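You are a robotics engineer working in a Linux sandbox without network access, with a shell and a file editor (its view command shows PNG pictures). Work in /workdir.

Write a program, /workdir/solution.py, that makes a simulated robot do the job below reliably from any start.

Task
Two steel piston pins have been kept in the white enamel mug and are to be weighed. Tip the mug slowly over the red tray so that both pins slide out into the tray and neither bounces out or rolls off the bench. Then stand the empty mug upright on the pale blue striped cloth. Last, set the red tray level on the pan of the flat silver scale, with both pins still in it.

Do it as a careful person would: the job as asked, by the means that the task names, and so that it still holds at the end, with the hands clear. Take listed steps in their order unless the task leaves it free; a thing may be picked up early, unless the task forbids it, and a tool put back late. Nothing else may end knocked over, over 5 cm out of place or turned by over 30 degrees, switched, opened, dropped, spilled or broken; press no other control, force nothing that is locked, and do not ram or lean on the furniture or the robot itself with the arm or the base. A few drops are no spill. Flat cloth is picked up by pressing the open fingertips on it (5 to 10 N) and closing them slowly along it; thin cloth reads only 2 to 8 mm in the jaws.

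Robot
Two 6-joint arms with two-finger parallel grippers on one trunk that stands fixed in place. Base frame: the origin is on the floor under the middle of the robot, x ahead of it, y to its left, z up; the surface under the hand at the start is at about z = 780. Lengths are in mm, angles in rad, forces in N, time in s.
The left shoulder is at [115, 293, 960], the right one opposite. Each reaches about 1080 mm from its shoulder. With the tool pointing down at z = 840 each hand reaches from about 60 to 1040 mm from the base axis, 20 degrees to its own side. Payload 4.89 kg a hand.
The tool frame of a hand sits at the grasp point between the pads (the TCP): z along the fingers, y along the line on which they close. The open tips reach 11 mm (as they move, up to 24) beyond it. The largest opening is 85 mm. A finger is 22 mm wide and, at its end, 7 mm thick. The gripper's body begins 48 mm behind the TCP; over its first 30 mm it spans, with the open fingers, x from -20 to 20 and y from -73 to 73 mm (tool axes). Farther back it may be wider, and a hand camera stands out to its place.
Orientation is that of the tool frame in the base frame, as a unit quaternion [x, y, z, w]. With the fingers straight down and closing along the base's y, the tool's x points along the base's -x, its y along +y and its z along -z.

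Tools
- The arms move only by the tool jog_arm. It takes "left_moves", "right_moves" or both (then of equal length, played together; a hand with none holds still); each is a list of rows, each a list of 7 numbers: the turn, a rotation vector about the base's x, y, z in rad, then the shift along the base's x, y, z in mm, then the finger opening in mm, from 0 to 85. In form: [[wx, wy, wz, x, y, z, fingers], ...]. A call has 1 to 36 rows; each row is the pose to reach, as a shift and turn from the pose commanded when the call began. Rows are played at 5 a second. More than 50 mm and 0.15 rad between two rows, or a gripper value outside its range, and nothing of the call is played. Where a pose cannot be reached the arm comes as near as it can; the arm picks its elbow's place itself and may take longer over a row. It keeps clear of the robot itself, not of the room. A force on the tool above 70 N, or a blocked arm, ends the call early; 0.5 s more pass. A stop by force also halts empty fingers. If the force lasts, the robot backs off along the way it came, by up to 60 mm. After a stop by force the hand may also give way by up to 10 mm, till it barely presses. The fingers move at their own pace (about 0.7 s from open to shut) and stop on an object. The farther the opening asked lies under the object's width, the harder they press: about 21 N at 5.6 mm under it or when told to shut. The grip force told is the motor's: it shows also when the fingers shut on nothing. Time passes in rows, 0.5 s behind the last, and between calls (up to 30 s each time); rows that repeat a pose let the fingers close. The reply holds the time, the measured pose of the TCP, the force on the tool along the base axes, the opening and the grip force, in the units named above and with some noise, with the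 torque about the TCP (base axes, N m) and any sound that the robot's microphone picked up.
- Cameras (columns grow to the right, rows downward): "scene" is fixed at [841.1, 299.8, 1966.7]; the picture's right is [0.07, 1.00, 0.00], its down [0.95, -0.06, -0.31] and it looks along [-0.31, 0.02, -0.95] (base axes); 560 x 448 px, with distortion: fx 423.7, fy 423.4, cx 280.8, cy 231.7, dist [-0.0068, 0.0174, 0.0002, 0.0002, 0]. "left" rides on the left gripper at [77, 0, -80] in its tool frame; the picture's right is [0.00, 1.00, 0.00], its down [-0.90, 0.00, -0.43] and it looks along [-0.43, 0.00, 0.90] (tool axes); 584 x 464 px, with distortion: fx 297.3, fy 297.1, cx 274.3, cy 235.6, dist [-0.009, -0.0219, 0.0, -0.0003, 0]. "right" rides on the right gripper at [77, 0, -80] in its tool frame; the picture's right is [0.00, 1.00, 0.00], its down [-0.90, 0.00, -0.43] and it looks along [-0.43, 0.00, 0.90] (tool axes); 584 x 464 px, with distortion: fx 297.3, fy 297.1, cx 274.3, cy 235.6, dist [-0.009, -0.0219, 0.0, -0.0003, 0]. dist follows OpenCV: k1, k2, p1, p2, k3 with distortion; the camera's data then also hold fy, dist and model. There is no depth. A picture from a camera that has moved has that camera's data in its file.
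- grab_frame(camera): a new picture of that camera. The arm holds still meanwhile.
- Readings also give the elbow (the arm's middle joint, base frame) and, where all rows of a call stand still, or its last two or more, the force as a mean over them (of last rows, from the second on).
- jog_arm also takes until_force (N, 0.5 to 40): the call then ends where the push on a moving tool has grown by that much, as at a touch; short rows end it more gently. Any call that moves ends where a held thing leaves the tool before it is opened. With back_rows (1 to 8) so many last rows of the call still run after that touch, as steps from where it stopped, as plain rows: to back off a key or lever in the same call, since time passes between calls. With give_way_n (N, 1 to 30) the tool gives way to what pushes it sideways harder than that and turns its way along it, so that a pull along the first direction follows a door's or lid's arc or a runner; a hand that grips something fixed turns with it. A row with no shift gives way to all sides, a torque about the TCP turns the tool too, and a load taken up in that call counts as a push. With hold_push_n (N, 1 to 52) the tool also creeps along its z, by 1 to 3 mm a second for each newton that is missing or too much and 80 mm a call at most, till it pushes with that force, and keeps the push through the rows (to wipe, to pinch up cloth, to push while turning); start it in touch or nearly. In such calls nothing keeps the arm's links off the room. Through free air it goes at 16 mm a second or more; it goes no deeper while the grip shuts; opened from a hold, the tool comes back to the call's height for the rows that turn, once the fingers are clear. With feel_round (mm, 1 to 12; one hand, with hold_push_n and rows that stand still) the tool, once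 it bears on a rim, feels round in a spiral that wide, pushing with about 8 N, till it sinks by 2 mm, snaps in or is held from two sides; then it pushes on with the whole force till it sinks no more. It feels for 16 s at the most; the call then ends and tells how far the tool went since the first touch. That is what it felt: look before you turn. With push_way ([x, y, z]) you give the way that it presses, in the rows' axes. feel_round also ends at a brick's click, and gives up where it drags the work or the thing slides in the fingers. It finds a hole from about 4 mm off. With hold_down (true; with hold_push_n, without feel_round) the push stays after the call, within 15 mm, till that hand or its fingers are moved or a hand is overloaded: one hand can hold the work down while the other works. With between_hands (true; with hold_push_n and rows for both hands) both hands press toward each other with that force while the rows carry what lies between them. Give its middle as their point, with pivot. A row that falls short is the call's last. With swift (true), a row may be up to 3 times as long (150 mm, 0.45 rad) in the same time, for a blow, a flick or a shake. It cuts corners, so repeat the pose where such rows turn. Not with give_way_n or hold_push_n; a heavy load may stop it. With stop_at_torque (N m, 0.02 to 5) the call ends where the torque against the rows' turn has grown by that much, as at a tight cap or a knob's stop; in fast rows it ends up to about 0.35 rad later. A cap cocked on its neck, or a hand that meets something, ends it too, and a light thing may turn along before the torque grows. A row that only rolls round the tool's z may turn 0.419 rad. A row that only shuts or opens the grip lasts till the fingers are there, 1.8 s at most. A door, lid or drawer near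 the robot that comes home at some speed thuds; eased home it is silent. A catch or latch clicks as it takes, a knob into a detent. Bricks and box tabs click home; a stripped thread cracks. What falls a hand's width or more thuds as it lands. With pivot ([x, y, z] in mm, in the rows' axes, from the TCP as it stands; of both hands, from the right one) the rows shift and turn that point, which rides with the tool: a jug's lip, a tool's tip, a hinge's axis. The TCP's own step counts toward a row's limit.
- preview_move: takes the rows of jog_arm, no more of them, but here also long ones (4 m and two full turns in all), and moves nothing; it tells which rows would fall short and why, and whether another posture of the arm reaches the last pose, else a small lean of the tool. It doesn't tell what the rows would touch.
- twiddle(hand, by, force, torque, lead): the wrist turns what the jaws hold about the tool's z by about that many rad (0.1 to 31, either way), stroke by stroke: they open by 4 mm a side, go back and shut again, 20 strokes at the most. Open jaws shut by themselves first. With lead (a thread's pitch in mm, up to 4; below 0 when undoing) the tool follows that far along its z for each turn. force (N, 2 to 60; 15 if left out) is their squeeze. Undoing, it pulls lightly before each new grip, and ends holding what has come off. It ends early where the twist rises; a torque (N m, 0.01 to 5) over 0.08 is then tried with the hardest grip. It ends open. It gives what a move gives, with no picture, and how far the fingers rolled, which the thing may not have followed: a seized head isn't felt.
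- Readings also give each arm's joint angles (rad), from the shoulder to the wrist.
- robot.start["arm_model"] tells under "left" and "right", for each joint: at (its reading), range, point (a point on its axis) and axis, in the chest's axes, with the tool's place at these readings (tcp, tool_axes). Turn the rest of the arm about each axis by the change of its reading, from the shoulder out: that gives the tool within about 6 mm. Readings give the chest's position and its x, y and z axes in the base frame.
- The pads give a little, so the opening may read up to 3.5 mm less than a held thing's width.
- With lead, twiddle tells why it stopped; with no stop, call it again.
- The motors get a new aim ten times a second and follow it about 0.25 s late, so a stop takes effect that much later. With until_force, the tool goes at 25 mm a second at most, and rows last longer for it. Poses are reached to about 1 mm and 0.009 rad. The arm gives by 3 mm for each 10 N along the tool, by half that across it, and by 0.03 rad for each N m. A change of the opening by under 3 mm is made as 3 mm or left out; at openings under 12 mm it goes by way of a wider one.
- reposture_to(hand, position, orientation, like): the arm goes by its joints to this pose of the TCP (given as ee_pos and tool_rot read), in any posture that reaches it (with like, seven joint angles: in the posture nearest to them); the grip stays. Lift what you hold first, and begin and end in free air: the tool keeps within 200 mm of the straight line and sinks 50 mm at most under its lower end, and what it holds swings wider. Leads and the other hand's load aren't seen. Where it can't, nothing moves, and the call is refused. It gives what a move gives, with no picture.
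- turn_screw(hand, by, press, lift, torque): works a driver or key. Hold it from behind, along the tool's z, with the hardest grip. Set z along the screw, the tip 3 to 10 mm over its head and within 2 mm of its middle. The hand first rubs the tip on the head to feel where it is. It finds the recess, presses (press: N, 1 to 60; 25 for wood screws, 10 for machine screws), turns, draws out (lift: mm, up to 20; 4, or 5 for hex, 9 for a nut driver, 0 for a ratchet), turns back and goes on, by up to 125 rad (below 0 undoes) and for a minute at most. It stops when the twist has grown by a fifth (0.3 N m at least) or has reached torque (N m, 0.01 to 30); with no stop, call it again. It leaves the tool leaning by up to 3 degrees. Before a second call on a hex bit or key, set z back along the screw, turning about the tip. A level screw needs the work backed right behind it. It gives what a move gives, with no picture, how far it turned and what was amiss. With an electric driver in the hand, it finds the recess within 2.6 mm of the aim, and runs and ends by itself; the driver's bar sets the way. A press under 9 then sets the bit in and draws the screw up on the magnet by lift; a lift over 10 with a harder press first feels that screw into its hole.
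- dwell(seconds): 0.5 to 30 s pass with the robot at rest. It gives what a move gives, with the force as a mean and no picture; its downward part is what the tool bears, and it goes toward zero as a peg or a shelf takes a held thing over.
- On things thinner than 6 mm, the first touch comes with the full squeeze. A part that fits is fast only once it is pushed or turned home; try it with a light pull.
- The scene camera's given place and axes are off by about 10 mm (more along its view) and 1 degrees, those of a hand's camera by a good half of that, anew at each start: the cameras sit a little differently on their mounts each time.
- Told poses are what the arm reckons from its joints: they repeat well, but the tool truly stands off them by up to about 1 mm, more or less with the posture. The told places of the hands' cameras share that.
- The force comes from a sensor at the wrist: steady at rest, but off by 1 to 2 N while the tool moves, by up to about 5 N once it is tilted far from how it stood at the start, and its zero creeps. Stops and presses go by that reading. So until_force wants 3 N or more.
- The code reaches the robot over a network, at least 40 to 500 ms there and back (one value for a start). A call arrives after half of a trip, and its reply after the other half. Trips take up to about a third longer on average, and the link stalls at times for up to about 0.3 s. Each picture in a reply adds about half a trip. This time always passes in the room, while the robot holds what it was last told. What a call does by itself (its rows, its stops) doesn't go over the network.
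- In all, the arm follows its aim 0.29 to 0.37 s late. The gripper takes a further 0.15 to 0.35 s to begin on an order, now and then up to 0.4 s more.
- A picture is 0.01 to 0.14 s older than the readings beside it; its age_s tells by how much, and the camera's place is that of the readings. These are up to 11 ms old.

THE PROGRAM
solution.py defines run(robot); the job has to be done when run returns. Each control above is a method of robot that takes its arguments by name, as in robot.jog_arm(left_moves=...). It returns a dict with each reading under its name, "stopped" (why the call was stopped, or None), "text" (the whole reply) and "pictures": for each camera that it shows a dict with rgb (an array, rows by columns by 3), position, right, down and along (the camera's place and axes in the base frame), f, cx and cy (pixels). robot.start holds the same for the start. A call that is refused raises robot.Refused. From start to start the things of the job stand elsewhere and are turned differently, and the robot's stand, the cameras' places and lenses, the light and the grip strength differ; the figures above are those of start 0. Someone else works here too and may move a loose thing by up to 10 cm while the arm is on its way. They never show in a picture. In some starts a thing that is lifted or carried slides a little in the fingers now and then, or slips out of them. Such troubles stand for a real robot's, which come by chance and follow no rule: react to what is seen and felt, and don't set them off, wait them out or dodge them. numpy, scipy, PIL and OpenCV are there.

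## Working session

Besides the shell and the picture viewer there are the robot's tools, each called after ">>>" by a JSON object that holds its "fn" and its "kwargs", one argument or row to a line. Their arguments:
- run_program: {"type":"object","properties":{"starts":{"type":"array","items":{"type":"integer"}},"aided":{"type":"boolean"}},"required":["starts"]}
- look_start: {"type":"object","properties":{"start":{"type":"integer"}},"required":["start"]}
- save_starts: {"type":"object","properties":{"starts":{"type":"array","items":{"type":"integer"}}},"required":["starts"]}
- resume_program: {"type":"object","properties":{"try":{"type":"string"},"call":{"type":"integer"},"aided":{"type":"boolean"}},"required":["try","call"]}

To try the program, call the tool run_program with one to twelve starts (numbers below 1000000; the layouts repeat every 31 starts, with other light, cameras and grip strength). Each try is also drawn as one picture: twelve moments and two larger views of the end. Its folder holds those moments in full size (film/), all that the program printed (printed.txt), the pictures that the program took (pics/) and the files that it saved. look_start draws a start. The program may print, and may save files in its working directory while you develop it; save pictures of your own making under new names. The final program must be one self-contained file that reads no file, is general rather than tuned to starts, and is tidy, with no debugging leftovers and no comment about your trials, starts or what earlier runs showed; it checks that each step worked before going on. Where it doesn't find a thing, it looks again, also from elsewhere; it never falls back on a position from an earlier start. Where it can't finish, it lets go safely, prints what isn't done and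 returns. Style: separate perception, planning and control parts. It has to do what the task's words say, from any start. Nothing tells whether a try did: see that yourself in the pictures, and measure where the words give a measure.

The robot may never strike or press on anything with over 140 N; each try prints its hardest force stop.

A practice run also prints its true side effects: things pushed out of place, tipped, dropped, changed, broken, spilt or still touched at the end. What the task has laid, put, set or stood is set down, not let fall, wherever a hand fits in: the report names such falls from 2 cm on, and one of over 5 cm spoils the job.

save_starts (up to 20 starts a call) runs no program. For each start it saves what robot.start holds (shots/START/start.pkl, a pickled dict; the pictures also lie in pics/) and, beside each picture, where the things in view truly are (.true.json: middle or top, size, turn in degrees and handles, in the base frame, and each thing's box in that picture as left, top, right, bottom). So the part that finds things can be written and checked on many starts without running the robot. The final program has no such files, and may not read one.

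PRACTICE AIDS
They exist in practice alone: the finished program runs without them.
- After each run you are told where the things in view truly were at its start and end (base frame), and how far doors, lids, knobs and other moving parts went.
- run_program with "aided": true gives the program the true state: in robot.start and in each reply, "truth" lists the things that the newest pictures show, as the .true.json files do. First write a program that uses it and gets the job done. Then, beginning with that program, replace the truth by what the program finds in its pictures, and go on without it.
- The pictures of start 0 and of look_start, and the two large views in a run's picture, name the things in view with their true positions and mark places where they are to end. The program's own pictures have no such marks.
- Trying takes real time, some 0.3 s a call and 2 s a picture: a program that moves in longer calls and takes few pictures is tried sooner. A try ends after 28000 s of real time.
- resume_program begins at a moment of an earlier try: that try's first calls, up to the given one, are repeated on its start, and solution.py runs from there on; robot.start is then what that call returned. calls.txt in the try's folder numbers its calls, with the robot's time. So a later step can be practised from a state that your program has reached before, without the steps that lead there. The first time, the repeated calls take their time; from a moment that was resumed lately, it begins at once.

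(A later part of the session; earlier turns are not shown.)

```bash
cd /workdir && cat dev/1_see.py
```

```text
# ======================================================================================
# Perception
# ======================================================================================

WORKSPACE = np.array([[140.0, -260.0], [1060.0, 1100.0]])
MOUNT_SPREAD = np.array([5.0, 5.0, 12.0, 0.6, 0.6, 0.6])
RIM_FACES_CAMERA = 45.0  # grip pitch; a rim leaning as far to either side of it looks the same

MUG_SHAPE = circle(RIM_EDGE, RIM_LEVEL, 60)[None]
TRAY_SHAPE = np.array([rounded_box(TRAY_FLANGE, 14, TRAY_HEIGHT - 0.4),
                       rounded_box(TRAY_FLANGE, 14, TRAY_HEIGHT - 4.4),
                       rounded_box(TRAY_FOOT - 1, 8, 1)])
SCALE_SHAPE = rounded_box(SCALE_HALF, 21, SCALE_TOP - BENCH - 3)[None]


class Camera:
    """Place and lens of a camera. The mount error is a shift and a turn in its own axes."""

    def __init__(self, picture, mount):
        told = Rotation.from_matrix(np.array([picture[k] for k in ("right", "down", "along")]).T)
        self.position = picture["position"] + told.apply(mount[:3])
        self.axes = (told * Rotation.from_rotvec(np.radians(mount[3:]))).as_matrix()
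        self.focal = np.array([picture["f"], picture.get("fy", picture["f"])])
        self.centre = np.array([picture["cx"], picture["cy"]])
        self.dist = picture.get("dist", np.zeros(5))

    def project(self, points):
        local = (points - self.position) @ self.axes
        x, y = np.moveaxis(local[..., :2] / np.maximum(local[..., 2:], 1.0), -1, 0)
        k1, k2, p1, p2, k3 = self.dist
        r2 = np.minimum(x * x + y * y, 1.9)
        radial = 1 + r2 * (k1 + r2 * (k2 + r2 * k3))
        bent = [x * radial + 2 * p1 * x * y + p2 * (r2 + 2 * x * x),
                y * radial + 2 * p2 * x * y + p1 * (r2 + 2 * y * y)]
        return np.stack(bent, -1) * self.focal + self.centre


class View(Camera):
    """A picture, split into lightness and redness, and where the given convex parts hide it."""

    def __init__(self, picture, mount=None, blockers=()):
        super().__init__(picture, np.zeros(6) if mount is None else mount)
        self.picture = picture
        self.depth_doubt = 30.0 if mount is None else 0.0
        self.rgb = cv2.GaussianBlur(np.asarray(picture["rgb"], np.float32), (0, 0), 0.7)
        red, green, blue = np.moveaxis(self.rgb, -1, 0)
        self.light = (red + green) / 2 + 8
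        self.red = np.maximum(red - np.maximum(green, blue), 0)
        self.red_share = self.red / (red + 15)
        warmth = np.log((np.minimum(red, 1.25 * green) + 8) / (blue + 8))
        self.pale = np.log(green + 8) + 3 * np.clip(warmth, -0.6, 0.3) - 4 * np.maximum(self.red_share - 0.25, 0)
        free = np.full(red.shape, 255, np.uint8)
        for part in blockers:
            ahead = part[(part - self.position) @ self.axes[:, 2] > 5]
            cv2.fillConvexPoly(free, cv2.convexHull(self.project(ahead).astype(np.int32)), 0)
        self.free = cv2.erode(free, np.ones((7, 7)), borderValue=0).astype(np.float32) / 255

    def at(self, channel, points):
        return sample(channel, self.project(points))

    def sees(self, points):
        return self.at(self.free, points) > 0.9


class TopView:
    """A view redrawn as from straight above, true to scale at one height, in a thing's frame."""

    def __init__(self, view, z, bounds=WORKSPACE, step=2.0, frame=Thing(np.zeros(2))):
        self.view, self.step, self.origin = view, step, bounds[0]
        xs, ys = np.meshgrid(*(np.arange(a, b + step / 2, step) for a, b in bounds.T))
        self.grid = np.stack([xs, ys], -1)
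        self.pixels = view.project(frame.to_base(np.dstack([xs, ys, np.full_like(xs, z)])))
        self.seen = self.draw(view.free) > 0.9

    def draw(self, channel):
        return sample(channel, self.pixels)

    def disc(self, outer, inner=-1.0):
        count = int(outer / self.step)
        radius = np.hypot(*np.mgrid[-count:count + 1, -count:count + 1]) * self.step
        return ((radius <= outer) & (radius > inner)).astype(np.uint8)

    def mean(self, image, stencil):
        """The mean of the image under the stencil, for every place of it. Unseen parts count as 0."""
        return cv2.filter2D((image.T * self.seen.T).T, -1, (stencil / stencil.sum()).astype(np.float32),
                            borderType=cv2.BORDER_CONSTANT)

    def search(self, reach, yaws, score):
        """The best place and direction. score gets the points round a place, in the thing's frame."""
        count = int(reach / self.step)
        around = np.dstack(np.mgrid[-count:count + 1, -count:count + 1][::-1]) * self.step
        scores = np.array([score(Thing(np.zeros(2), yaw).to_local(around)) for yaw in yaws])
        turned, row, column = np.unravel_index(scores.argmax(), scores.shape)
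        return Thing(self.grid[row, column], float(yaws[turned])), float(scores.max())


def sample(channel, pixels):
    maps = np.atleast_2d(pixels).astype(np.float32)
    values = cv2.remap(channel, maps.reshape(len(maps), -1, 2), None, cv2.INTER_LINEAR)
    return values.reshape(pixels.shape[:-1] + channel.shape[2:])


def robust_fit(misfit, start, expected, spread, outlier):
    """Values that make the pixel misfits small, held loosely to what is expected."""
    values = start
    for _ in range(6):
        error = misfit(values)
        slopes = np.stack([misfit(values + step) - error for step in np.diag(spread / 1000)], 1) * 1000
        weighted = slopes.T / (1 + (error / outlier) ** 2) / 4
        gradient = weighted @ error + (values - expected) / spread
        values = values - spread * np.linalg.solve(weighted @ slopes + np.eye(len(values)), gradient)
    return values


@dataclass
class Sighting:
    """A model's outline laid on the edges in a picture."""
    picture: dict
    outline: Callable
    values: np.ndarray
    spread: np.ndarray
    chosen: tuple = ()
    edges: np.ndarray = None
    normals: np.ndarray = None
    visible: float = 0.0
    match: float = 0.0

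    def misfit(self, camera, values):
        return np.sum((camera.project(self.outline(values)[self.chosen]) - self.edges) * self.normals, 1)

    def thing(self):
        return Thing(self.values[:2].copy(), self.values[2])

    def firmness(self, camera):
        """How many edge points hold the outline in the direction in which it is held least."""
        normals = self.normals[np.abs(self.misfit(camera, self.values)) < 2]
        return np.linalg.eigvalsh(normals.T @ normals)[0]


def fit_outline(view, channel, outline, guess, spread, reaches):
    """Move a model until its outline lies where the channel falls off outward.

    outline(values) gives closed curves, one above the other; the outermost in the picture counts.
    """
    guess = np.array(guess, float)
    fit = Sighting(view.picture, outline, guess, spread)
    for reach in reaches:
        curves = view.project(outline(fit.values))
        normals = (np.roll(curves[0], -1, 0) - np.roll(curves[0], 1, 0))[:, ::-1] * [1, -1]
        normals /= np.linalg.norm(normals, axis=1)[:, None] + 1e-9
        normals *= np.sign(np.sum(normals * (curves[0] - curves[0].mean(0))))
        index = np.arange(len(normals))
        layer = np.sum(curves * normals, -1).argmax(0)
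        steps = np.arange(-reach - 1, reach + 1.1, 0.25)
        lines = curves[layer, index][:, None] + steps[:, None] * normals[:, None]
        profile = sample(channel, lines)
        fall = profile[:, :-8] - profile[:, 8:]
        visible = sample(view.free, lines).min(1) > 0.9
        good = visible & (fall.max(1) > 5)
        if good.sum() < 12:
            return Sighting(view.picture, outline, guess, spread)
        fit.chosen, fit.normals = (layer[good], index[good]), normals[good]
        fit.edges = lines[index, fall.argmax(1) + 4][good]
        fit.values = robust_fit(lambda values: fit.misfit(view, values), fit.values, guess, spread, reach / 3)
    fit.visible = visible.mean()
    fit.match = np.sum(np.abs(fit.misfit(view, fit.values)) < 0.75 * reaches[-1]) / visible.sum()
    return fit


def fit_standing(view, channel, shape, guess, reaches, surface=BENCH, yaw_spread=30.0, height_spread=0.0):
    """Fit place, direction and height of a thing that stands level."""
    def outline(values):
        return Thing(values[:2], values[2]).to_base(shape) + values[3] * Z

    return fit_outline(view, channel, outline, np.r_[guess.xy, guess.yaw, surface],
                       np.array([50, 50, yaw_spread, height_spread]) + 1e-3, reaches)


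def calibrate(sightings):
    """The mount error with which all sightings show the mug at one place, and the worst misfit."""
    def misfits(values):
        return [one.misfit(Camera(one.picture, values[:6]), np.r_[values[6:], 0, BENCH]) for one in sightings]

    start = np.r_[np.zeros(6), sightings[-1].values[:2]]
    values = robust_fit(lambda v: np.concatenate(misfits(v)), start, start, np.r_[MOUNT_SPREAD, 50, 50], 2.0)
    return values[:6], max(np.median(np.abs(misfit)) for misfit in misfits(values))


def rim_contrast(view, place):
    """How much darker the mug's rim is than its lining, for each way that place() puts the mug."""
    lining, rim = (place(circle(RIM_EDGE + out, RIM_LEVEL, 36)) for out in (-1.5, 1.5))
    contrast = np.log((view.at(view.light, lining) + 1) / (view.at(view.light, rim) + 1))
    return (np.clip(contrast, -0.1, 0.35) * view.sees(rim)).mean(1)


def sight_mug(view, xy, span=24.0):
    """The rim of the mug standing near this place, or None."""
    across = np.arange(-span, span + 0.1, 1.5)
    depths = np.arange(-view.depth_doubt, view.depth_doubt + 0.1, 6.0)
    places = grid(across, across, depths) + np.r_[xy, BENCH]
    best = places[rim_contrast(view, lambda rim: rim + places[:, None]).argmax()]
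    fit = fit_standing(view, view.light, MUG_SHAPE, Thing(best[:2]), (3, 2), best[2], 0.0, view.depth_doubt)
    return fit if fit.match > 0.75 and fit.visible > 0.6 else None


def sight_fallen_mug(view, xy):
    """The mug that has fallen over near this place, or None unless its mouth shows."""
    across = np.arange(-33.0, 33.1, 1.5)
    places = grid(across, across, [BENCH]) + np.r_[xy, 0]
    to_camera = view.position - np.r_[xy, BENCH + MUG_RADIUS]
    scored = []
    for tilt, yaw in product((ON_ITS_SIDE, ON_ITS_HANDLE), np.arange(0.0, 360.0, 5.0)):
        if turn(Z, yaw) @ turn(Y, tilt) @ Z @ to_camera > 0.3 * np.linalg.norm(to_camera):
            contrast = rim_contrast(view, lambda rim: laid_over(rim, tilt) @ turn(Z, yaw).T + places[:, None])
            scored.append((contrast.max(), Mug(places[contrast.argmax(), :2], yaw, tilt)))
    mug = max(scored, key=lambda entry: entry[0])[1]
    fit = fit_standing(view, view.light, laid_over(MUG_SHAPE, mug.tilt), mug, (4, 3, 2))
    return Mug(fit.values[:2], fit.values[2], mug.tilt) if fit.match > 0.75 and fit.visible > 0.6 else None


def sight_held_mug(view, pose, last):
    """How the mug sits in the fingers, from its rim; None if the rim is not there."""
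    def place(points, values):
        x, y, z, pitch = np.moveaxis(values[..., None, :], -1, 0)
        along, up = points[:, 0] - x, points[:, 2] - z
        cos, sin = np.cos(np.radians(pitch)), np.sin(np.radians(pitch))
        tool = np.broadcast_arrays(along * cos + up * sin, y - points[:, 1], along * sin - up * cos)
        return from_tool(np.stack(tool, -1), pose)

    def fit_from(start):
        return fit_outline(view, view.light, lambda values: place(MUG_SHAPE[0], values)[None],
                           start, np.array([10, 3, 10, 10]), (10, 8, 6, 4, 3))

    def merit(fit):
        return fit.match * (fit.visible > 0.5 and fit.values[3] > RIM_FACES_CAMERA)

    best = fit_from(np.r_[last.tcp, last.pitch])
    if merit(best) < 0.9:
        grips = grid(np.arange(-36, 6, 2.0), [0], np.arange(38, 82, 2.0), np.arange(49, 110, 3.0))
        order = np.argsort(-rim_contrast(view, lambda rim: place(rim, grips)))
        best = max([best] + [fit_from(grips[k]) for k in order[:12:3]], key=merit)
    return MugGrip(best.values[:3] * [1, 0, 1], best.values[3], last.handle) if merit(best) > 0.8 else None


def mug_is_empty(view, pose, grip):
    """Whether the lower wall of the tipped mug is smooth, with no pin lying on it."""
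    arc = 36.0 * direction(np.arange(-60, 61, 2.0))
    wall = np.array([np.c_[arc, np.full(len(arc), z)] for z in range(30, 64, 3)])
    light = np.log(view.at(view.light, from_tool(mug_in_tool(wall, grip), pose)) + 1)
    return np.median(np.abs(light[:, 2:] - light[:, :-2]).max(1)) < 0.35


def handle_direction(view, foot, white=0.0):
    """The direction in which a white strap stands out from the mug, and how clearly."""
    across = np.array([-14, -11, -5, -2.5, 0, 2.5, 5, 11, 14])
    strap = np.array([[[r, y, z] for y in across] for r, z in HANDLE_OUTLINE[1:4]])
    yaws = np.arange(-180, 180, 1.5)
    points = np.einsum("aij,rwj->arwi", Rotation.from_euler("z", yaws, True).as_matrix(), strap) + foot
    pale = view.at(view.pale, points).mean(1)
    middle, beside = pale[:, 2:-2].mean(1), np.maximum(pale[:, :2].mean(1), pale[:, -2:].mean(1))
    contrast = (middle - beside - 2 * np.maximum(white - middle, 0)) * view.sees(points).all((1, 2))
    return yaws[contrast.argmax()], contrast.max()


def find_mug(view, last, cloth=None):
    """The upright mug seen from above, or None. On the cloth its handle need not show."""
    fit = sight_mug(view, last.xy, 24.0 if view.depth_doubt else 120.0)
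    if fit is None:
        return None
    mug = Mug(fit.values[:2], last.yaw)
    foot = np.r_[mug.xy, fit.values[3]]
    lining = np.median(view.at(view.pale, foot + circle(MUG_RADIUS - 1, RIM_LEVEL)))
    yaw, contrast = handle_direction(view, foot, lining - 0.1)
    if contrast > 0.3:
        return replace(mug, yaw=yaw)
    return mug if cloth is not None and mug.distance(cloth) < CLOTH_HALF + 70 else None


def pale_patches(view, z):
    """Places at this height where a disc of the mug's size is paler than its ground, the plainest first."""
    top = TopView(view, z, step=3.0)
    pale, seen = top.draw(view.pale), top.seen.astype(np.float32)

    def mean(outer, inner):
        ring = top.disc(outer, inner).astype(np.float32)
        return cv2.filter2D(pale * seen, -1, ring) / (cv2.filter2D(seen, -1, ring) + 1)

    response = (mean(38, 22) - mean(58, 46)) * cv2.erode(top.seen.astype(np.uint8), top.disc(36))
    peaks = (response == cv2.dilate(response, top.disc(40))) & (response > 0.2)
    return top.grid[peaks][np.argsort(-response[peaks])]


def fallen_likeness(view, xy):
    """How well an evenly white patch stands out from most of the ground round it."""
    def ring(radius):
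        return circle(radius, BENCH + MUG_RADIUS, 36) + np.r_[xy, 0]

    low, high = np.percentile(view.at(view.pale, np.vstack([ring(radius) for radius in (8, 16, 24, 30)])), (3, 80))
    return low - np.percentile(view.at(view.pale, ring(62)), 70) - (high - low)


def strayed_mug_guesses(view, last):
    """Places near the last one where the mug may stand or lie, the nearest first."""
    fallen = [Mug(xy, 0.0, ON_ITS_SIDE) for xy in pale_patches(view, BENCH + MUG_RADIUS)
              if fallen_likeness(view, xy) > 0.25]
    return sorted((mug for mug in fallen + mug_guesses(view) if mug.distance(last) < 350), key=last.distance)[:3]


def mug_guesses(view):
    """Places where the mug may stand, the likeliest first."""
    scored = [max((mug_likeness(view, xy + shift) for shift in towards_rim(view, xy)), key=lambda e: e[0])
              for xy in pale_patches(view, BENCH + RIM_LEVEL)]
    return [Mug(xy) for score, xy in sorted(scored, key=lambda entry: -entry[0])[:3] if score > 0.1]


def towards_rim(view, xy):
    """Shifts from the middle of the mug's outline toward its rim, which leans away in a picture."""
    lean = (xy - view.position[:2]) * MUG_HEIGHT / (view.position[2] - BENCH)
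    return [lean * share for share in (0.0, 0.25, 0.5)]


def mug_likeness(view, xy):
    """How well a pale round body with a handle stands out from the ground at this place."""
    def ring(radius, z):
        return circle(radius, BENCH + z, 36) + np.r_[xy, 0]

    body = np.vstack([ring(MUG_RADIUS + 9, MUG_HEIGHT), ring(MUG_RADIUS + 9, 0)])
    around = cv2.convexHull(view.project(body).astype(np.float32))[:, 0]
    around = around[sample(view.free, around) > 0.9]
    if len(around) < 20:
        return 0.0, xy
    low, high = np.percentile(sample(view.pale, around), (25, 85))
    inside = np.vstack([ring(22, RIM_LEVEL), ring(32, RIM_LEVEL)])
    step = np.percentile(view.at(view.pale, inside), 15) - high
    if step < 0:
        return 0.0, xy
    return min(step / (high - low + 0.3), 1.5) * handle_direction(view, np.r_[xy, BENCH])[1], xy


def tray_guess(view, last=None, surface=BENCH):
    """Where the tray covers the most red and the least else, or None. Part of it may be hidden."""
    top = TopView(view, surface + TRAY_HEIGHT - 5, around(last, 260), 4.0)
    evidence = np.where(top.draw(view.red_share) > 0.3, 1.0, -1.0).astype(np.float32)
    moved = 0 if last is None else np.linalg.norm(top.grid - last.xy, axis=-1) * 1e-4
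    tray, cover = top.search(135, np.arange(0, 180, 5),
                             lambda points: top.mean(evidence, box_distance(points, TRAY_FLANGE) < 0) - moved)
    if last is not None:
        tray.yaw = last.yaw + wrap(tray.yaw - last.yaw, 180)
    return tray if cover > 0.2 else None


def sight_tray(view, guess, surface=BENCH):
    """The tray by its outline near the guess, or None unless a side and an end of it show."""
    redness = 200 * np.clip(view.red_share, 0.15, 0.35)
    rough = fit_standing(view, redness, TRAY_SHAPE, guess, (14, 7, 4), surface)
    fit = fit_standing(view, view.red, TRAY_SHAPE, rough.thing(), (3, 2.5), surface)
    return fit.thing() if fit.match > 0.7 and fit.firmness(view) > 6 else None


def find_tray(view, last=None, surface=BENCH):
    guess = tray_guess(view, last, surface)
    return guess and sight_tray(view, guess, surface)


def around(thing, reach):
    return WORKSPACE if thing is None else thing.xy + np.array([[-reach], [reach]])


def bright_rectangle(view, z, half, last=None):
    """Where something of this size is brighter than its ground on every side. One may be hidden."""
    top = TopView(view, z, around(last, 260), 4.0)
    light = np.log(top.draw(view.light) + 1)
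    light_and_share = np.dstack([light, np.ones_like(light)])

    def weakest_side(points):
        steps = []
        for axis, sign in product((0, 1), (1, -1)):
            beside = np.abs(points[..., 1 - axis]) < half[1 - axis] - 20
            out = sign * points[..., axis] - half[axis]
            inner, outer = (top.mean(light_and_share, beside & (np.abs(out - middle) < 7)) for middle in (-9, 9))
            step = inner[..., 0] / (inner[..., 1] + 1e-4) - outer[..., 0] / (outer[..., 1] + 1e-4)
            steps.append(np.where(np.minimum(inner[..., 1], outer[..., 1]) > 0.25, step, np.inf))
        hidden = np.isinf(steps).sum(0)
        return np.minimum(np.min(steps, 0), 3) * np.select([hidden == 0, hidden == 1], [1.0, 0.8])

    yaws = np.arange(0, 90 if half[0] == half[1] else 180, 6)
    return top.search(np.linalg.norm(half) + 5, yaws, weakest_side)


def stripes(view, thing):
    """How strongly fine lines vary the colour over the middle of a thing."""
    top = TopView(view, BENCH + 1, np.array([[-60.0, -60.0], [60.0, 60.0]]), 2.0, thing)
    red = np.log(top.draw(view.rgb)[..., 0] + 8)
    fine = np.ma.array(red - cv2.medianBlur(red, 5), mask=~top.seen)
    return max(np.ma.median(fine, axis).std() for axis in (0, 1))


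def find_cloth(view, last=None):
    cloth, contrast = bright_rectangle(view, BENCH + 1, np.full(2, CLOTH_HALF), last)
    striped = max(stripes(view, replace(cloth, yaw=cloth.yaw + off)) for off in (-6, -3, 0, 3, 6))
    return cloth if contrast > 0.45 and striped > 0.008 else None


def sight_scale(view, guess):
    """The scale by its outline near the guess, or None unless a corner of it shows."""
    fit = fit_standing(view, view.light, SCALE_SHAPE, guess, (8, 4, 2.5))
    return fit.thing() if fit.match > 0.62 and fit.firmness(view) > 2.5 else None


def find_scale(view, last=None):
    """The scale, its x axis pointing from the end with the tare button toward the pan; or None."""
    guess, contrast = bright_rectangle(view, SCALE_TOP, SCALE_HALF, last)
    scale = sight_scale(view, guess) if contrast > 0.5 else None
    if scale is None:
        return None

    def button_darkness(turned):
        button, lid = (np.median(view.at(view.light, turned.to_base(
            np.vstack([circle(radius, SCALE_TOP, 8) for radius in radii]) + np.r_[TARE_BUTTON, 0])))
            for radii in ((4, 7), (15, 17)))
        return np.log((lid + 1) / (button + 1))

    scale = max((scale, replace(scale, yaw=scale.yaw + 180)), key=button_darkness)
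    return scale if button_darkness(scale) > 0.05 else None


def find_pins(view, tray, surface=BENCH):
    """The pins in the tray, in the tray's frame: first those that lie, then any that stands on end."""
    top = TopView(view, surface + TRAY_FLOOR + PIN_RADIUS + 5, np.array([-TRAY_INSIDE, TRAY_INSIDE]), 1.5, tray)
    share = top.draw(view.red_share)
    steel = np.clip(1.6 - 2 * share / np.percentile(share[top.seen], 60), 0, 1).astype(np.float32)
    pins = []
    for on_end in (False, False, True, True):
        if len(pins) == 2:
            break
        half = np.array([PIN_RADIUS if on_end else PIN_LENGTH / 2, PIN_RADIUS])
        pin, cover = top.search(40, np.arange(0, 180, 6), lambda points: (
            top.mean(steel, box_distance(points, half - [2, 5]) < 0)
            - 0.3 * top.mean(steel, np.abs(box_distance(points, half) - 1) < 2.5)))
        if cover > 0.5:
            pins.append(Pin(pin.xy, pin.yaw, on_end))
            steel[box_distance(pin.to_local(top.grid), half) < 10 * on_end] = 0
    return pins


def clutter_beside(view, tray, side):
    """How uneven the bench looks just outside one long wall of the tray."""
    strip = tray.to_base(grid(np.arange(-70, 71, 7), side * np.arange(86, 130, 4), [BENCH]))
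    light = np.log(view.at(view.light, strip) + 1)[view.sees(strip)]
    return float(np.ptp(np.percentile(light, (5, 95)))) if len(light) > 30 else 0.0
```

```bash
cd /workdir && cat dev/2_plan.py
```

```text
# ======================================================================================
# Planning
# ======================================================================================

ELBOW_MOST = 2.735
TRAVEL_Z = BENCH + 220.0
MUG_CARRY = TRAY_HEIGHT + 40.0
PINCH_CARRY = TRAY_HEIGHT + 15.0
CARRY_PITCH = 68.0
POUR_BEGINS = 95.0
POUR_ENDS = 122.0
POUR_UTMOST = 136.0
LIP_LOWEST = 29.0
LIP_OVER_PINS = 40.0
TRAY_CARRY = CLUTTER_TOP + 30.0
TRAY_CARRY_HANGING = TRAY_CARRY + 65.0
TRAY_GRIP_DEEP = 32.0
TRAY_GRIP_SHALLOW = 57.0
WALL_OPENING = 17.0
TRAY_SLOPE = 3.0
PIN_SHARE = PIN_WEIGHT / (2 * PIN_WEIGHT + TRAY_WEIGHT)


def between(poses, step, turn_step):
    """Poses along the straight legs through the given ones, without the first."""
    out = []
    for a, b in zip(poses, poses[1:]):
        count = int(np.ceil(max(np.linalg.norm(b[:3] - a[:3]) / step,
                                np.linalg.norm(b[3:] - a[3:]) / turn_step, 1e-6)))
        out += [a + (b - a) * k / count for k in range(1, count + 1)]
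    return out


class ArmModel:
    """Kinematics of one arm, to tell beforehand whether a path can be followed."""

    def __init__(self, start, side):
        model = start["arm_model"][side]
        chest, origin = np.array(start["chest axes"]).T, np.array(start["chest position"])
        self.used = [i for i, axis in enumerate(model["axis"]) if np.linalg.norm(axis) > 0.5]
        self.home = np.array(model["at"])[self.used]
        self.limits = np.array(model["range"])[self.used]
        self.points = np.array(model["point"])[self.used] @ chest.T + origin
        axes = np.array(model["axis"])[self.used] @ chest.T
        self.axes = axes / np.linalg.norm(axes, axis=1)[:, None]
        self.tcp = chest @ model["tcp"] + origin
        self.tool = Rotation.from_matrix(chest @ np.array(model["tool_axes"]).T).as_matrix()

    def forward(self, joints):
        rotation, shift, points, axes = np.eye(3), np.zeros(3), [], []
        for point, axis, angle in zip(self.points, self.axes, np.degrees(joints - self.home)):
            points.append(rotation @ point + shift)
            axes.append(rotation @ axis)
            rotation = rotation @ turn(axis, angle)
            shift = points[-1] - rotation @ point
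        return np.array(points), np.array(axes), rotation @ self.tcp + shift, rotation @ self.tool

    def solve(self, pose, joints):
        """Joint angles near the given ones for the pose; None if it is out of reach."""
        wanted = tool_axes(pose)
        for _ in range(12):
            points, axes, tcp, tool = self.forward(joints)
            error = np.r_[(pose[:3] - tcp) / 300, Rotation.from_matrix(wanted @ tool.T).as_rotvec()]
            if np.abs(error).max() < 4e-3:
                return joints
            jacobian = np.hstack([np.cross(axes, tcp - points) / 300, axes]).T
            step = np.linalg.solve(jacobian.T @ jacobian + 1e-4 * np.eye(6), jacobian.T @ error)
            joints = joints + step * min(1.0, 0.5 / np.abs(step).max())
        return None

    def at_ease(self, joints):
        """Whether the arm is well clear of its stops, of itself and of the bench."""
        points, _, tcp, _ = self.forward(joints)
        hand = np.linspace(points[5], tcp, 5)
        return bool(np.all((joints > self.limits[:, 0] + 0.04) & (joints < self.limits[:, 1] - 0.04))
                    and joints[2] < ELBOW_MOST
                    and abs(np.sin(joints[4])) > 0.2
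                    and points[3:5, 2].min() > CLUTTER_TOP + 40
                    and np.linalg.norm(hand - points[1], axis=1).min() > 165
                    and np.linalg.norm(hand[:, :2] - points[0, :2], axis=1).min() > 215)

    def follow(self, poses, joints):
        """Joint angles at the end of the path, or None if it cannot be followed. Only its start may be cramped."""
        eased = self.at_ease(joints)
        for pose in between(poses, 80.0, 15.0):
            joints = self.solve(pose, joints)
            if joints is None:
                return None
            was_eased, eased = eased, self.at_ease(joints)
            if was_eased and not eased:
                return None
        return joints if eased else None

    def headings(self, heading, xy):
        """The heading, give or take a full turn, as the wrist can take it over this place."""
        middle = bearing(xy[:2] - self.points[0, :2]) + 195.0
        nearest = middle + wrap(heading - middle)
        return [h for h in (nearest, nearest - 360, nearest + 360) if abs(h - middle) < 215]


@dataclass
class Stance:
    """The arm as it stands, from where every plan begins. preview is the robot's own check of a path."""
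    arm: ArmModel
    pose: np.ndarray
    joints: np.ndarray
    preview: Callable = None

    def after(self, poses):
        """The stance at the end of this path, or None if by the arm model it cannot be followed."""
        joints = self.arm.follow([self.pose, *poses], self.joints)
        return None if joints is None else Stance(self.arm, poses[-1], joints)

    def can_follow(self, poses):
        return self.after(poses) is not None and self.preview(between([self.pose, *poses], 150.0, 28.0))


def plan_route(stance, goal, then=(), height=TRAVEL_Z):
    """Waypoints over the clutter to the goal such that the poses after it can be followed too."""
    up, over = stance.pose.copy(), goal.copy()
    up[2], over[2] = max(up[2], height), max(over[2], height)
    plumb = np.array([1, 1, 1, 1, 0, 0])
    outside = (up + over) / 2 * plumb
    outside[0] += 120.0
    for via in ([], [up * plumb, over * plumb], [outside]):
        route = [up, *via, over, goal]
        if stance.can_follow([*route, *then]):
            return route
    return None


def viewpoint(target, heading, distance, slant):
    """Pose from which the hand camera sees the target above the fingers, slant off plumb."""
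    pose = np.array([0, 0, 0, heading, slant + CAMERA_LEAN - 14.0, 0], float)
    sight = np.r_[np.sin(np.radians(slant)) * direction(heading), -np.cos(np.radians(slant))]
    pose[:3] = target - distance * sight - tool_axes(pose) @ CAMERA_PLACE
    return pose


def plan_look(stance, target, headings, distance, slant=0.0):
    """A route to a view of the target, as nearly at this slant and along one of the headings as can be."""
    leeway = product((0, 12, -12, 24), (0, 20, -20, 45, -45) + (() if slant else (90, -90)))
    for lean, swing in sorted(leeway, key=lambda pair: 2 * abs(pair[0]) + abs(pair[1])):
        choices = [h for heading in headings for h in stance.arm.headings(heading + swing, target)]
        for heading in sorted(choices, key=lambda h: abs(h - stance.pose[3])):
            route = plan_route(stance, viewpoint(target, heading, distance, slant + lean), height=BENCH + 190)
            if route:
                return route
    return None


def nominal_grip(pitch, handle):
    """Round the body, low enough to pass under the rim and short enough to spare the palm."""
    fingers = tool_axes([0, 0, 0, 0, pitch, 0])[:, 2]
    middle, near_rim = np.array([0.0, 0.0, 49.0]), np.array([-MUG_RIM, 0.0, MUG_HEIGHT])
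    return MugGrip(middle - max((middle - near_rim) @ fingers - 46.0, 0.0) * fingers, pitch, handle)


def mug_pose(grip, point, place, heading, tilt):
    """Tool pose that brings a point of the held mug to a place, the mug tipped forward by tilt."""
    tcp = place + turn(Z, heading) @ turn(Y, tilt) @ (grip.tcp - point)
    return np.r_[tcp, heading, grip.pitch - tilt, 0.0]


def standing_pose(grip, xy, heading, lift=0.0, most_pitch=CARRY_PITCH):
    """Tool pose for the mug over a place. A mug that has swung in the fingers leans on its far edge."""
    edge = np.r_[xy + MUG_RADIUS * direction(heading), BENCH + lift]
    return mug_pose(grip, MUG_RADIUS * X, edge, heading, max(grip.pitch - most_pitch, 0.0))


def backed_off(pose, distance):
    return shifted(pose, -distance * tool_axes(pose)[:, 2])


def hand_points(opening):
    """Points on the outside of the gripper, its camera and its mount, in the tool frame."""
    camera = CAMERA_PLACE + grid((-14, 14), (-22, 0, 22), (-25, 8))
    mount = [circle(55, z) for z in (-80, -88, -96, -104, -120, -150, -190)]
    return np.vstack(gripper_parts(opening) + mount + [camera])


def plan_mug_grasp(stance, mug, tray):
    """A grip with the handle pointing away from the palm, and the route to just short of it."""
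    for handle, pitch in product((0, 18, -18, 36, -36, 52, -52), (68, 62, 56)):
        grip = nominal_grip(pitch, handle)
        for heading in stance.arm.headings(mug.yaw - handle, mug.xy):
            pose = standing_pose(grip, mug.xy, heading)
            swept = np.vstack([from_tool(hand_points(85), backed_off(pose, k)) for k in (0, 15, 30, 45)])
            near_tray = box_distance(tray.to_local(swept), TRAY_RIM) < 10
            if np.any(near_tray & (swept[:, 2] < BENCH + TRAY_HEIGHT + 5)):
                continue
            route = plan_route(stance, backed_off(pose, 80), [pose, shifted(pose, MUG_CARRY * Z)], BENCH + 170)
            if route:
                return grip, route
    return None


def fallen_pose(grip, mug, heading):
    """Tool pose that takes the fallen mug across its body from above."""
    middle = MUG_HEIGHT / 2 * Z
    return mug_pose(grip, middle, np.r_[mug.xy, BENCH] + laid_over(middle, mug.tilt), heading, mug.tilt)


def plan_fallen_grasp(stance, mug):
    """A grip with which the fallen mug can be stood up again, and the route to well short of it."""
    for swing, pitch in product((0, 6, -6, 12, -12), (68, 76, 60, 88, 100)):
        grip = nominal_grip(pitch, 0.0)
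        for heading in stance.arm.headings(mug.yaw + swing, mug.xy):
            pose = fallen_pose(grip, mug, heading)
            route = plan_route(stance, backed_off(pose, 90), [pose, shifted(pose, MUG_CARRY * Z)], BENCH + 170)
            if route:
                return grip, route
    return None


def pinch_pose(xy, side, heading):
    """Tool pose that pinches the wall of the standing mug from above, on this side of it."""
    return np.r_[xy + (MUG_RADIUS - 0.5) * direction(side), BENCH + MUG_HEIGHT - 5, heading, 0.0, 0.0]


def plan_pinch(stance, mug, xy):
    """A side of the mug, away from its handle, by which it can be taken to a place; and the route to above it."""
    for side, flip in product(mug.yaw + np.array([180, 135, -135, 90, -90]), (90, -90)):
        for heading in stance.arm.headings(side + flip, mug.xy):
            pinch, goal = pinch_pose(mug.xy, side, heading), pinch_pose(xy, side, heading)
            carry = [pinch, shifted(pinch, PINCH_CARRY * Z), shifted(goal, PINCH_CARRY * Z), goal]
            route = plan_route(stance, shifted(pinch, 70 * Z), carry, BENCH + 170)
            if route:
                return side, route
    return None


def carrying_headings(stance, xy):
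    return [heading for wanted in (stance.pose[3], 270, 255, 240, 225, 285, 200, 150, 90)
            for heading in stance.arm.headings(wanted, xy)]


def plan_carry(stance, goal, then=()):
    """A low route for the held mug to the goal such that the poses after it can be followed too."""
    up = stance.pose.copy()
    up[2] = max(up[2], goal[2])
    turned = np.r_[up[:3], goal[3], up[4:]]
    routes = ([up, turned, np.r_[up[:3], goal[3:]], goal], [up, turned, goal], [up, goal])
    return next((route for route in routes if stance.can_follow([*route, *then])), None)


def plan_look_past_mug(stance, xy):
    """A route to a pose from which the camera sees this place beyond the held mug."""
    for heading in sorted(carrying_headings(stance, xy), key=lambda h: abs(h - 265)):
        route = plan_carry(stance, np.r_[xy - 290.0 * direction(heading), BENCH + 150.0, heading, 50.0, 0.0])
        if route:
            return route
    return None


def plan_standing(stance, grip, xy):
    """A route that carries the mug over a place, and the most pitch for setting it down there."""
    for most_pitch, heading in product((80, 74, CARRY_PITCH, 60), carrying_headings(stance, xy)):
        over = standing_pose(grip, xy, heading, MUG_CARRY, min(most_pitch, CARRY_PITCH))
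        down = standing_pose(grip, xy, heading, -6.0, most_pitch)
        route = plan_carry(stance, over, [down, backed_off(down, 80)])
        if route:
            return route, most_pitch
    return None


@dataclass
class Pour:
    """A way of pouring: its direction, and how far the mug is turned about its own axis."""
    heading: float
    spin: float

    def lip_on_bench(self, grip, tray, tilt):
        """Tool pose that would put the lip on the bench, so far short of the tray's middle that the pins land there."""
        mug_axes = turn(Z, self.heading) @ turn(Y, tilt) @ turn(Z, self.spin)
        lip = np.r_[MUG_RIM * direction(-self.spin), MUG_HEIGHT]
        place = np.r_[tray.xy - 30.0 * direction(self.heading), BENCH]
        axes = mug_axes @ tool_axes([0, 0, 0, 0, grip.pitch, 0])
        return pose_of(place + mug_axes @ (grip.tcp - lip), axes, self.heading)

    def lip_height(self, grip, tray, tilt):
        """How low the lip can go at this tilt with mug and hand clear of the tray."""
        pose = self.lip_on_bench(grip, tray, tilt)
        mug = np.vstack(held_mug_parts(grip, pose))
        inside = box_distance(tray.to_local(mug), TRAY_INSIDE) < -7
        mug_needs = np.where(inside, TRAY_FLOOR, TRAY_HEIGHT) - mug[:, 2]
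        hand_needs = TRAY_HEIGHT - from_tool(hand_points(2 * MUG_RADIUS), pose)[:, 2]
        return max(BENCH + max(mug_needs.max(), hand_needs.max()) + 5, LIP_LOWEST)

    def pose(self, grip, tray, tilt, least=0.0):
        return shifted(self.lip_on_bench(grip, tray, tilt), max(self.lip_height(grip, tray, tilt), least) * Z)

    def hover(self, grip, tray):
        """The hand hangs over the tray where it sees the far end, and the pins still stay in the mug."""
        heading = self.lip_on_bench(grip, tray, POUR_BEGINS)[3]
        xy = tray.xy + 15.0 * direction(self.heading)
        return np.r_[xy, BENCH + 185.0, heading, max(grip.pitch - 70.0, 0.0), 0.0]


def way_out(pour, grip, tray, pose):
    """From a tipped pose up off the pins and back to the hover."""
    return [shifted(pose, 60 * Z), pour.hover(grip, tray)]


def plan_pour(stance, grip, tray):
    """Pour from low down and along the tray, as nearly as the arm allows. Also the route to the hover."""
    def drawback(pour):
        skew = wrap(pour.heading - tray.yaw, 180)
        return (pour.lip_height(grip, tray, 110) + abs(skew) / 3 + abs(pour.spin) / 5
                + abs(pour.heading - stance.pose[3]) / 100)

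    skews = [0] + [sign * skew for skew in (8, 16, 24, 34, 46, 60, 80) for sign in (1, -1)]
    pours = [Pour(heading, spin) for end, skew, spin in product((0, 180), skews, (0, 15, -15, 28, -28))
             for heading in stance.arm.headings(tray.yaw + end + skew, tray.xy)]
    for pour in sorted(pours, key=drawback):
        hover = pour.hover(grip, tray)
        plumb = np.r_[hover[:3], stance.pose[3], hover[4:]]
        level = np.r_[tray.xy, stance.pose[2:]]
        for route in ([level, plumb, hover], [plumb, hover]):
            arrived = stance.after(route)
            if arrived:
                tipping = [pour.pose(grip, tray, tilt) for tilt in (POUR_BEGINS, 110, POUR_ENDS + 4)]
                tipping += way_out(pour, grip, tray, tipping[-1])
                if arrived.after(tipping) and stance.can_follow(route + tipping):
                    return pour, route
                break
    return None


@dataclass
class TrayGrip:
    """The hand on a long wall of the tray: the place along it, which wall, how deep, how turned."""
    along: float
    side: int
    height: float
    swing: float
    pitch: float

    def pose(self, tray, surface, slope=0.0):
        """Tool pose for the tray on a surface, the held wall raised by tilting about the far edge."""
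        hinge = np.array([self.along, -self.side * TRAY_RIM[1], 0.0])
        held = np.array([self.along, self.side * TRAY_WALL, self.height + abs(self.pitch) / 10])
        tilt = turn(X, self.side * slope)
        axes = turn(Z, tray.yaw) @ tilt @ tool_axes([0, 0, 0, self.swing, self.pitch, 0])
        return pose_of(tray.to_base(hinge + tilt @ (held - hinge)) + surface * Z, axes, tray.yaw + self.swing)

    def tray_under(self, pose):
        yaw = pose[3] - self.swing
        return Thing(Thing(pose[:2], yaw).to_base([-self.along, -self.side * TRAY_WALL]), yaw)

    def laying_down(self, tray, surface):
        """The arc on which a tray that hangs by its rim is laid flat about its far edge."""
        by_rim, upright = replace(self, height=TRAY_HEIGHT + 22), self.pose(tray, surface)[3:]
        return [np.r_[by_rim.pose(tray, surface, slope)[:3], upright] for slope in (45, 35, 25, 15, 6)]


def pins_in_the_way(pins, grip):
    """Whether a pin lies where the inner finger goes, or stands where its knuckle does."""
    def in_the_way(pin):
        axis = pin.to_base(grid([0] if pin.on_end else np.linspace(-1, 1, 7) * PIN_LENGTH / 2, [0]))
        return any(abs(x - grip.along) < 30 and grip.side * y > (0 if pin.on_end else 26) for x, y in axis)

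    return any(in_the_way(pin) for pin in pins)


def balance_shift(pins, grip):
    """How far the balance point may move along the tray when askew pins roll to the far wall."""
    def drift(pin):
        way = grip.side * pin.xy[1] + TRAY_INSIDE[1] - 2 * PIN_RADIUS
        return np.clip(way * np.tan(np.radians(pin.yaw)), -70, 70)

    return abs(sum(drift(pin) for pin in pins if not pin.on_end)) * PIN_SHARE


def pan_places(scale):
    """The ways the tray can stand on the pan: across the scale, so that the display stays free."""
    return [Thing(scale.to_base([PAN_OFFSET, 0.0]), scale.yaw + 90 + 180 * k) for k in range(-4, 5)]


def plan_tray_grasp(stance, tray, surface, pins, scale, clutter):
    """A grip at the balance point, the route to just above it, and the place on the pan."""
    along = sum(pin.xy[0] for pin in pins) * PIN_SHARE
    grips = [TrayGrip(along, side, TRAY_GRIP_DEEP, heading - tray.yaw, pitch)
             for side, flip, pitch in product((1, -1), (0, 180), (0, 15, -12, 28))
             for heading in stance.arm.headings(tray.yaw + flip, tray.xy)]

    def drawback(grip):
        return (abs(grip.pitch) / 10 + 2.0 * (clutter[grip.side] > 0.6) + pins_in_the_way(pins, grip)
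                + abs(tray.yaw + grip.swing - stance.pose[3]) / 400)

    for grip in sorted(grips, key=drawback):
        lifted = grip.pose(tray, TRAY_CARRY, TRAY_SLOPE)
        route = plan_route(stance, grip.pose(tray, surface + 60), [grip.pose(tray, surface), lifted], BENCH + 150)
        if route is None:
            continue
        holding = stance.after([*route, lifted])
        for place in sorted(pan_places(scale), key=lambda one: abs(one.yaw - tray.yaw))[:3]:
            if holding.after([grip.pose(place, TRAY_CARRY + 10, TRAY_SLOPE), grip.pose(place, SCALE_TOP - 8)]):
                return grip, route, place
    return None
```

```bash
cd /workdir && sed -n 1,330p dev/3_act.py
```

```text
# ======================================================================================
# Control
# ======================================================================================

OPEN = 85.0
SHUT = 0.0
ROWS_A_CALL = 30
RIGHT_HAND_PARKED = np.array([420.0, -420.0, 1180.0, 180.0, 0.0, 0.0])
WIDE_VIEWS = [np.array([x, y, 1200.0, 180.0, 0.0, 0.0])
              for x, y in ((430, 400), (430, 680), (430, 120), (700, 380))]
ATTEMPTS = 6


class Setback(Exception):
    """A step did not go as planned."""


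def required(result, trouble):
    if result is None:
        raise Setback(trouble)
    return result


class Hand:
    """Moves one hand and keeps its latest readings."""

    def __init__(self, robot, side):
        self.robot, self.side = robot, side
        self.arm = ArmModel(robot.start, side)
        self.opening = OPEN
        self.read(robot.start, 180.0)

    def read(self, reply, heading):
        axes = Rotation.from_quat(reply[f"{self.side}_tool_rot"]).as_matrix()
        self.pose = pose_of(reply[f"{self.side}_ee_pos"], axes, heading)
        self.width = reply[f"{self.side}_grip_width"]
        joints = np.array(reply[f"{self.side}_joint angles"])[self.arm.used]
        self.stance = Stance(self.arm, self.pose, joints, self.preview)

    def send(self, control, poses, **options):
        rows = [np.r_[turned, pose[:3] - self.pose[:3], self.opening].tolist()
                for pose, turned in zip(poses, turns_along(self.pose, poses))]
        try:
            return control(**{f"{self.side}_moves": rows}, **options)
        except self.robot.Refused as refusal:
            raise Setback(f"a move was refused ({refusal})") from refusal

    def preview(self, poses):
        return "fall short" not in self.send(self.robot.preview_move, poses)["text"]

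    def play(self, poses, **options):
        """Play one call of rows. Returns why it was stopped, or None."""
        reply = self.send(self.robot.jog_arm, poses, **options)
        self.read(reply, poses[len(poses) // 2][3])
        return reply["stopped"]

    def move(self, way, speed=200.0, turn_speed=35.0, **options):
        """Follow the waypoints at so many mm and degrees a second. True if a touch ended the move."""
        poses = between([self.pose, *way], speed / 5, turn_speed / 5)
        for first in range(0, len(poses), ROWS_A_CALL):
            part = poses[first:first + ROWS_A_CALL]
            stopped = self.play(part, **options)
            if stopped and options:
                return True
            if stopped:
                raise Setback(stopped)
            if not self.is_at(part[-1]):
                raise Setback("the hand fell short of its aim")
        return False

    def is_at(self, pose):
        return np.linalg.norm(self.pose[:3] - pose[:3]) < 8 and np.linalg.norm(turn_between(self.pose, pose)) < 0.1

    def feel_to(self, goal, force, speed=20.0):
        """Go slowly to the goal. True if something was touched on the way."""
        return self.move([goal], speed, 10.0, until_force=force)

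    def grip(self, opening):
        self.opening = opening
        self.play([self.pose])

    def holds(self):
        return self.opening == SHUT and self.width > 1.5

    def load(self):
        """The downward force on the hand at rest, with the sensor's own offset."""
        reply = self.robot.dwell(seconds=0.8)
        self.read(reply, self.pose[3])
        return -reply[f"{self.side}_contact_force"][2]

    def lower_until_borne(self, goal, force):
        """Lower what is held until the surface under it takes weight off the hand."""
        hanging = self.load()
        for _ in range(4):
            touched = self.feel_to(goal, force, 12.0)
            if self.load() < hanging - 0.6 or not touched:
                return

    def withdraw(self):
        """Draw the fingers back: level at first, out from under a rim, then along themselves."""
        level = shifted(self.pose, np.r_[-28 * np.sin(np.radians(self.pose[4])) * direction(self.pose[3]), 0])
        self.move([level, backed_off(level, 65)], 50.0)


class Scout:
    """Takes the hand camera where it is needed and remembers where the things were last seen."""

    def __init__(self, robot, hand):
        self.robot, self.hand = robot, hand
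        self.mount = None
        self.mug = self.tray = self.cloth = self.scale = None
        self.picture = None

    def look_whole(self):
        self.picture = self.robot.grab_frame(camera="left")["pictures"]["left"]
        return View(self.picture, self.mount)

    def look(self, blockers=()):
        self.look_whole()
        return self.look_again(blockers)

    def look_again(self, blockers=()):
        """The latest picture, with the fingers and the given parts masked."""
        fingers = [from_tool(part, self.hand.pose) for part in gripper_parts(self.hand.width)]
        return View(self.picture, self.mount, [*fingers, *blockers])

    def look_at(self, thing, z, headings, distance, slant=0.0):
        """A view of the thing, or None if the arm cannot take the camera there."""
        route = plan_look(self.hand.stance, np.r_[thing.xy, z], headings, distance, slant)
        if route is None:
            return None
        self.hand.move(route)
        return self.look()

    def wide_views(self):
        for pose in WIDE_VIEWS:
            route = plan_route(self.hand.stance, pose)
            if route:
                self.hand.move(route)
                yield self.look()
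            yield View(self.robot.grab_frame(camera="scene")["pictures"]["scene"])

    def locate(self, name, last, spot, inspect):
        """Inspect the place where a thing was last seen, then those spotted in wide views."""
        spotted = (guess for view in self.wide_views() for guess in spot(view))
        for guess in chain([last], spotted):
            for _ in range(3):
                if guess is None:
                    break
                found = inspect(guess)
                if found is not None and found.distance(guess) < 35:
                    return found
                guess = found
        raise Setback(f"the {name} was not found")

    def locate_mug(self, distance=250.0):
        def inspect(guess):
            view = self.look_at(guess, BENCH + MUG_HEIGHT, [270], distance)
            mug = view and find_mug(view, guess, self.cloth)
            if view and guess.tilt:
                return mug or sight_fallen_mug(view, guess.xy) or self.look_round(guess)
            return mug

        def spot(view):
            return mug_guesses(view) if self.mount is None else strayed_mug_guesses(view, self.mug)

        self.mug = self.locate("mug", self.mug, spot, inspect)

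    def look_round(self, guess):
        """Go round a place until the mouth of the fallen mug shows there."""
        for heading in guess.yaw + np.array([0, 90, 180, 270]):
            view = self.look_at(guess, BENCH + MUG_RADIUS, [heading], 270, -45.0)
            mug = view and sight_fallen_mug(view, guess.xy)
            if mug is not None:
                return mug
        return None

    def locate_tray(self):
        def inspect(guess):
            surface = self.surface_under(guess)
            view = self.look_at(guess, surface + 20, [guess.yaw, guess.yaw + 180], 290)
            return view and find_tray(view, guess, surface)

        self.tray = self.locate("tray", self.tray, lambda view: [tray_guess(view)], inspect)

    def locate_cloth(self):
        def inspect(guess):
            view = self.look_at(guess, BENCH, [270], 380)
            return view and find_cloth(view, guess)

        self.cloth = self.locate("cloth", self.cloth, lambda view: [find_cloth(view)], inspect)

    def locate_scale(self):
        def inspect(guess):
            view = self.look_at(guess, SCALE_TOP, [guess.yaw + 90, guess.yaw - 90], 300)
            return view and find_scale(view, guess)

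        self.scale = self.locate("scale", self.scale, lambda view: [find_scale(view)], inspect)

    def surface_under(self, tray):
        on_scale = self.scale is not None and box_distance(self.scale.to_local(tray.xy), SCALE_HALF) < 0
        return SCALE_TOP if on_scale else BENCH

    def survey(self):
        """Find everything roughly, then learn how the camera sits from three views of the mug."""
        self.mount = None
        view = next(self.wide_views())
        self.tray, self.cloth, self.scale = tray_guess(view), find_cloth(view), find_scale(view)
        self.mug = next(iter(mug_guesses(view)), None)
        self.locate_mug(300.0)
        sightings = [sight_mug(self.look_again(), self.mug.xy)]
        for heading, distance in ((140, 260), (250, 200)):
            view = self.look_at(self.mug, BENCH + MUG_HEIGHT, [heading], distance)
            sightings.append(sight_mug(required(view, "the mug is out of reach"), self.mug.xy))
        mount, misfit = calibrate([required(one, "the mug has left its place") for one in sightings])
        if misfit > 0.8:
            raise Setback("the views of the mug disagree")
        self.mount = mount
        if self.cloth is None:
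            self.locate_cloth()


class MugWork:
    """Takes, tips and stands the mug. grip tells how it sits in the fingers, and is None without it."""

    def __init__(self, hand, scout):
        self.hand, self.scout = hand, scout
        self.grip = None

    def take(self):
        self.hand.grip(OPEN)
        grip, pose = self.reach_for_fallen() if self.scout.mug.tilt else self.reach_for_standing()
        self.hand.move([backed_off(pose, 70), backed_off(pose, 45)], 80.0)
        self.close_on(grip, pose)

    def reach_for_standing(self):
        """Stop short of the mug and sight it once more. Returns the grip and the pose for it."""
        hand, scout = self.hand, self.scout
        grip, route = required(plan_mug_grasp(hand.stance, scout.mug, scout.tray), "the mug is out of reach")
        hand.move(route)
        fit = required(sight_mug(scout.look(), scout.mug.xy), "the mug has left its place")
        scout.mug = replace(scout.mug, xy=fit.values[:2])
        return grip, standing_pose(grip, scout.mug.xy, route[-1][3])

    def reach_for_fallen(self):
        hand, scout = self.hand, self.scout
        grip, route = required(plan_fallen_grasp(hand.stance, scout.mug), "the fallen mug is out of reach")
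        hand.move(route)
        scout.mug = required(sight_fallen_mug(scout.look(), scout.mug.xy), "the mug has left its place")
        return grip, fallen_pose(grip, scout.mug, route[-1][3])

    def close_on(self, grip, pose):
        """Ease the open fingers round the mug, shut them and lift it."""
        hand = self.hand
        if hand.feel_to(pose, 8.0):
            if np.linalg.norm(hand.pose[:3] - pose[:3]) > 5:
                raise Setback("the fingers met something on their way round the mug")
            pose = backed_off(hand.pose, 1.5)
            hand.move([pose])
        seen = required(sight_held_mug(self.scout.look_whole(), hand.pose, grip), "the mug is not between the fingers")
        if np.linalg.norm(seen.tcp - grip.tcp) > 8:
            raise Setback("the mug has left its place")
        hand.grip(SHUT)
        if abs(hand.width - 2 * MUG_RADIUS) > 4:
            raise Setback("the fingers did not shut on the mug's body")
        self.grip = seen
        hand.move([shifted(pose, 20 * Z)], 25.0)
        hand.move([shifted(pose, MUG_CARRY * Z)], 60.0)
        self.watch()

    def watch(self):
        """See how the mug sits in the fingers now. Returns the view past it."""
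        seen = sight_held_mug(self.scout.look_whole(), self.hand.pose, self.grip)
        if seen is None and self.hand.width < MUG_RADIUS:
            raise Setback("the mug has left the fingers")
        self.grip = seen or self.grip
        return self.scout.look_again(held_mug_parts(self.grip, self.hand.pose))

    def hover_over_tray(self):
        """Bring the mug over the tray, following the tray if it is not where it was. Returns the pour."""
        for _ in range(4):
            tray = self.scout.tray
            pour, route = required(plan_pour(self.hand.stance, self.grip, tray), "the tray is out of reach")
            self.hand.move(route[:1], 110.0, 20.0)
            self.hand.move(route[1:], 80.0, 20.0)
            view = self.watch()
            guess = required(tray_guess(view, tray), "the tray has left its place")
            seen = sight_tray(view, tray) or sight_tray(view, guess)
            self.scout.tray = seen or guess
            if seen is not None and seen.distance(tray) < 12 and abs(seen.yaw - tray.yaw) < 6:
                return pour
        raise Setback("the tray cannot be made out under the mug")

    def tip(self, pour, most, least_height):
        """Tip the mug slowly with its lip low in the tray, then draw it up off the pins."""
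        hand, tray = self.hand, self.scout.tray
        hand.move([pour.pose(self.grip, tray, POUR_BEGINS - 8, 75.0)], 50.0, 14.0)
        self.watch()
        hand.move([pour.pose(self.grip, tray, POUR_BEGINS, least_height)], 30.0, 8.0)
        for tilts in np.array_split(np.arange(POUR_BEGINS + 1, most + 1, 2.0), 3):
            self.watch()
            way = [pour.pose(self.grip, tray, tilt, least_height) for tilt in tilts]
            while way and not hand.stance.can_follow(way + way_out(pour, self.grip, tray, way[-1])):
                way.pop()
            hand.move(way, 25.0, 3.5)
        lifted, hover = way_out(pour, self.grip, tray, hand.pose)
        hand.move([lifted], 30.0)
        hand.move([hover], 80.0, 25.0)
        self.watch()

    def is_empty(self):
        return mug_is_empty(View(self.scout.picture, self.scout.mount), self.hand.pose, self.grip)

    def pour(self):
        """Tip the pins into the tray; if one stays behind, tip again and farther."""
        self.scout.locate_tray()
        self.scout.locate_mug()
        self.take()
        for most, least_height in ((POUR_ENDS, LIP_LOWEST), (POUR_UTMOST, LIP_OVER_PINS)):
            pour = self.hover_over_tray()
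            if self.grip.tcp[0] < -16:
                raise Setback("the mug has slid to the fingertips")
            if not self.is_empty():
                self.tip(pour, most, least_height)
            if self.is_empty():
                return
        raise Setback("the pins did not both come out")
```

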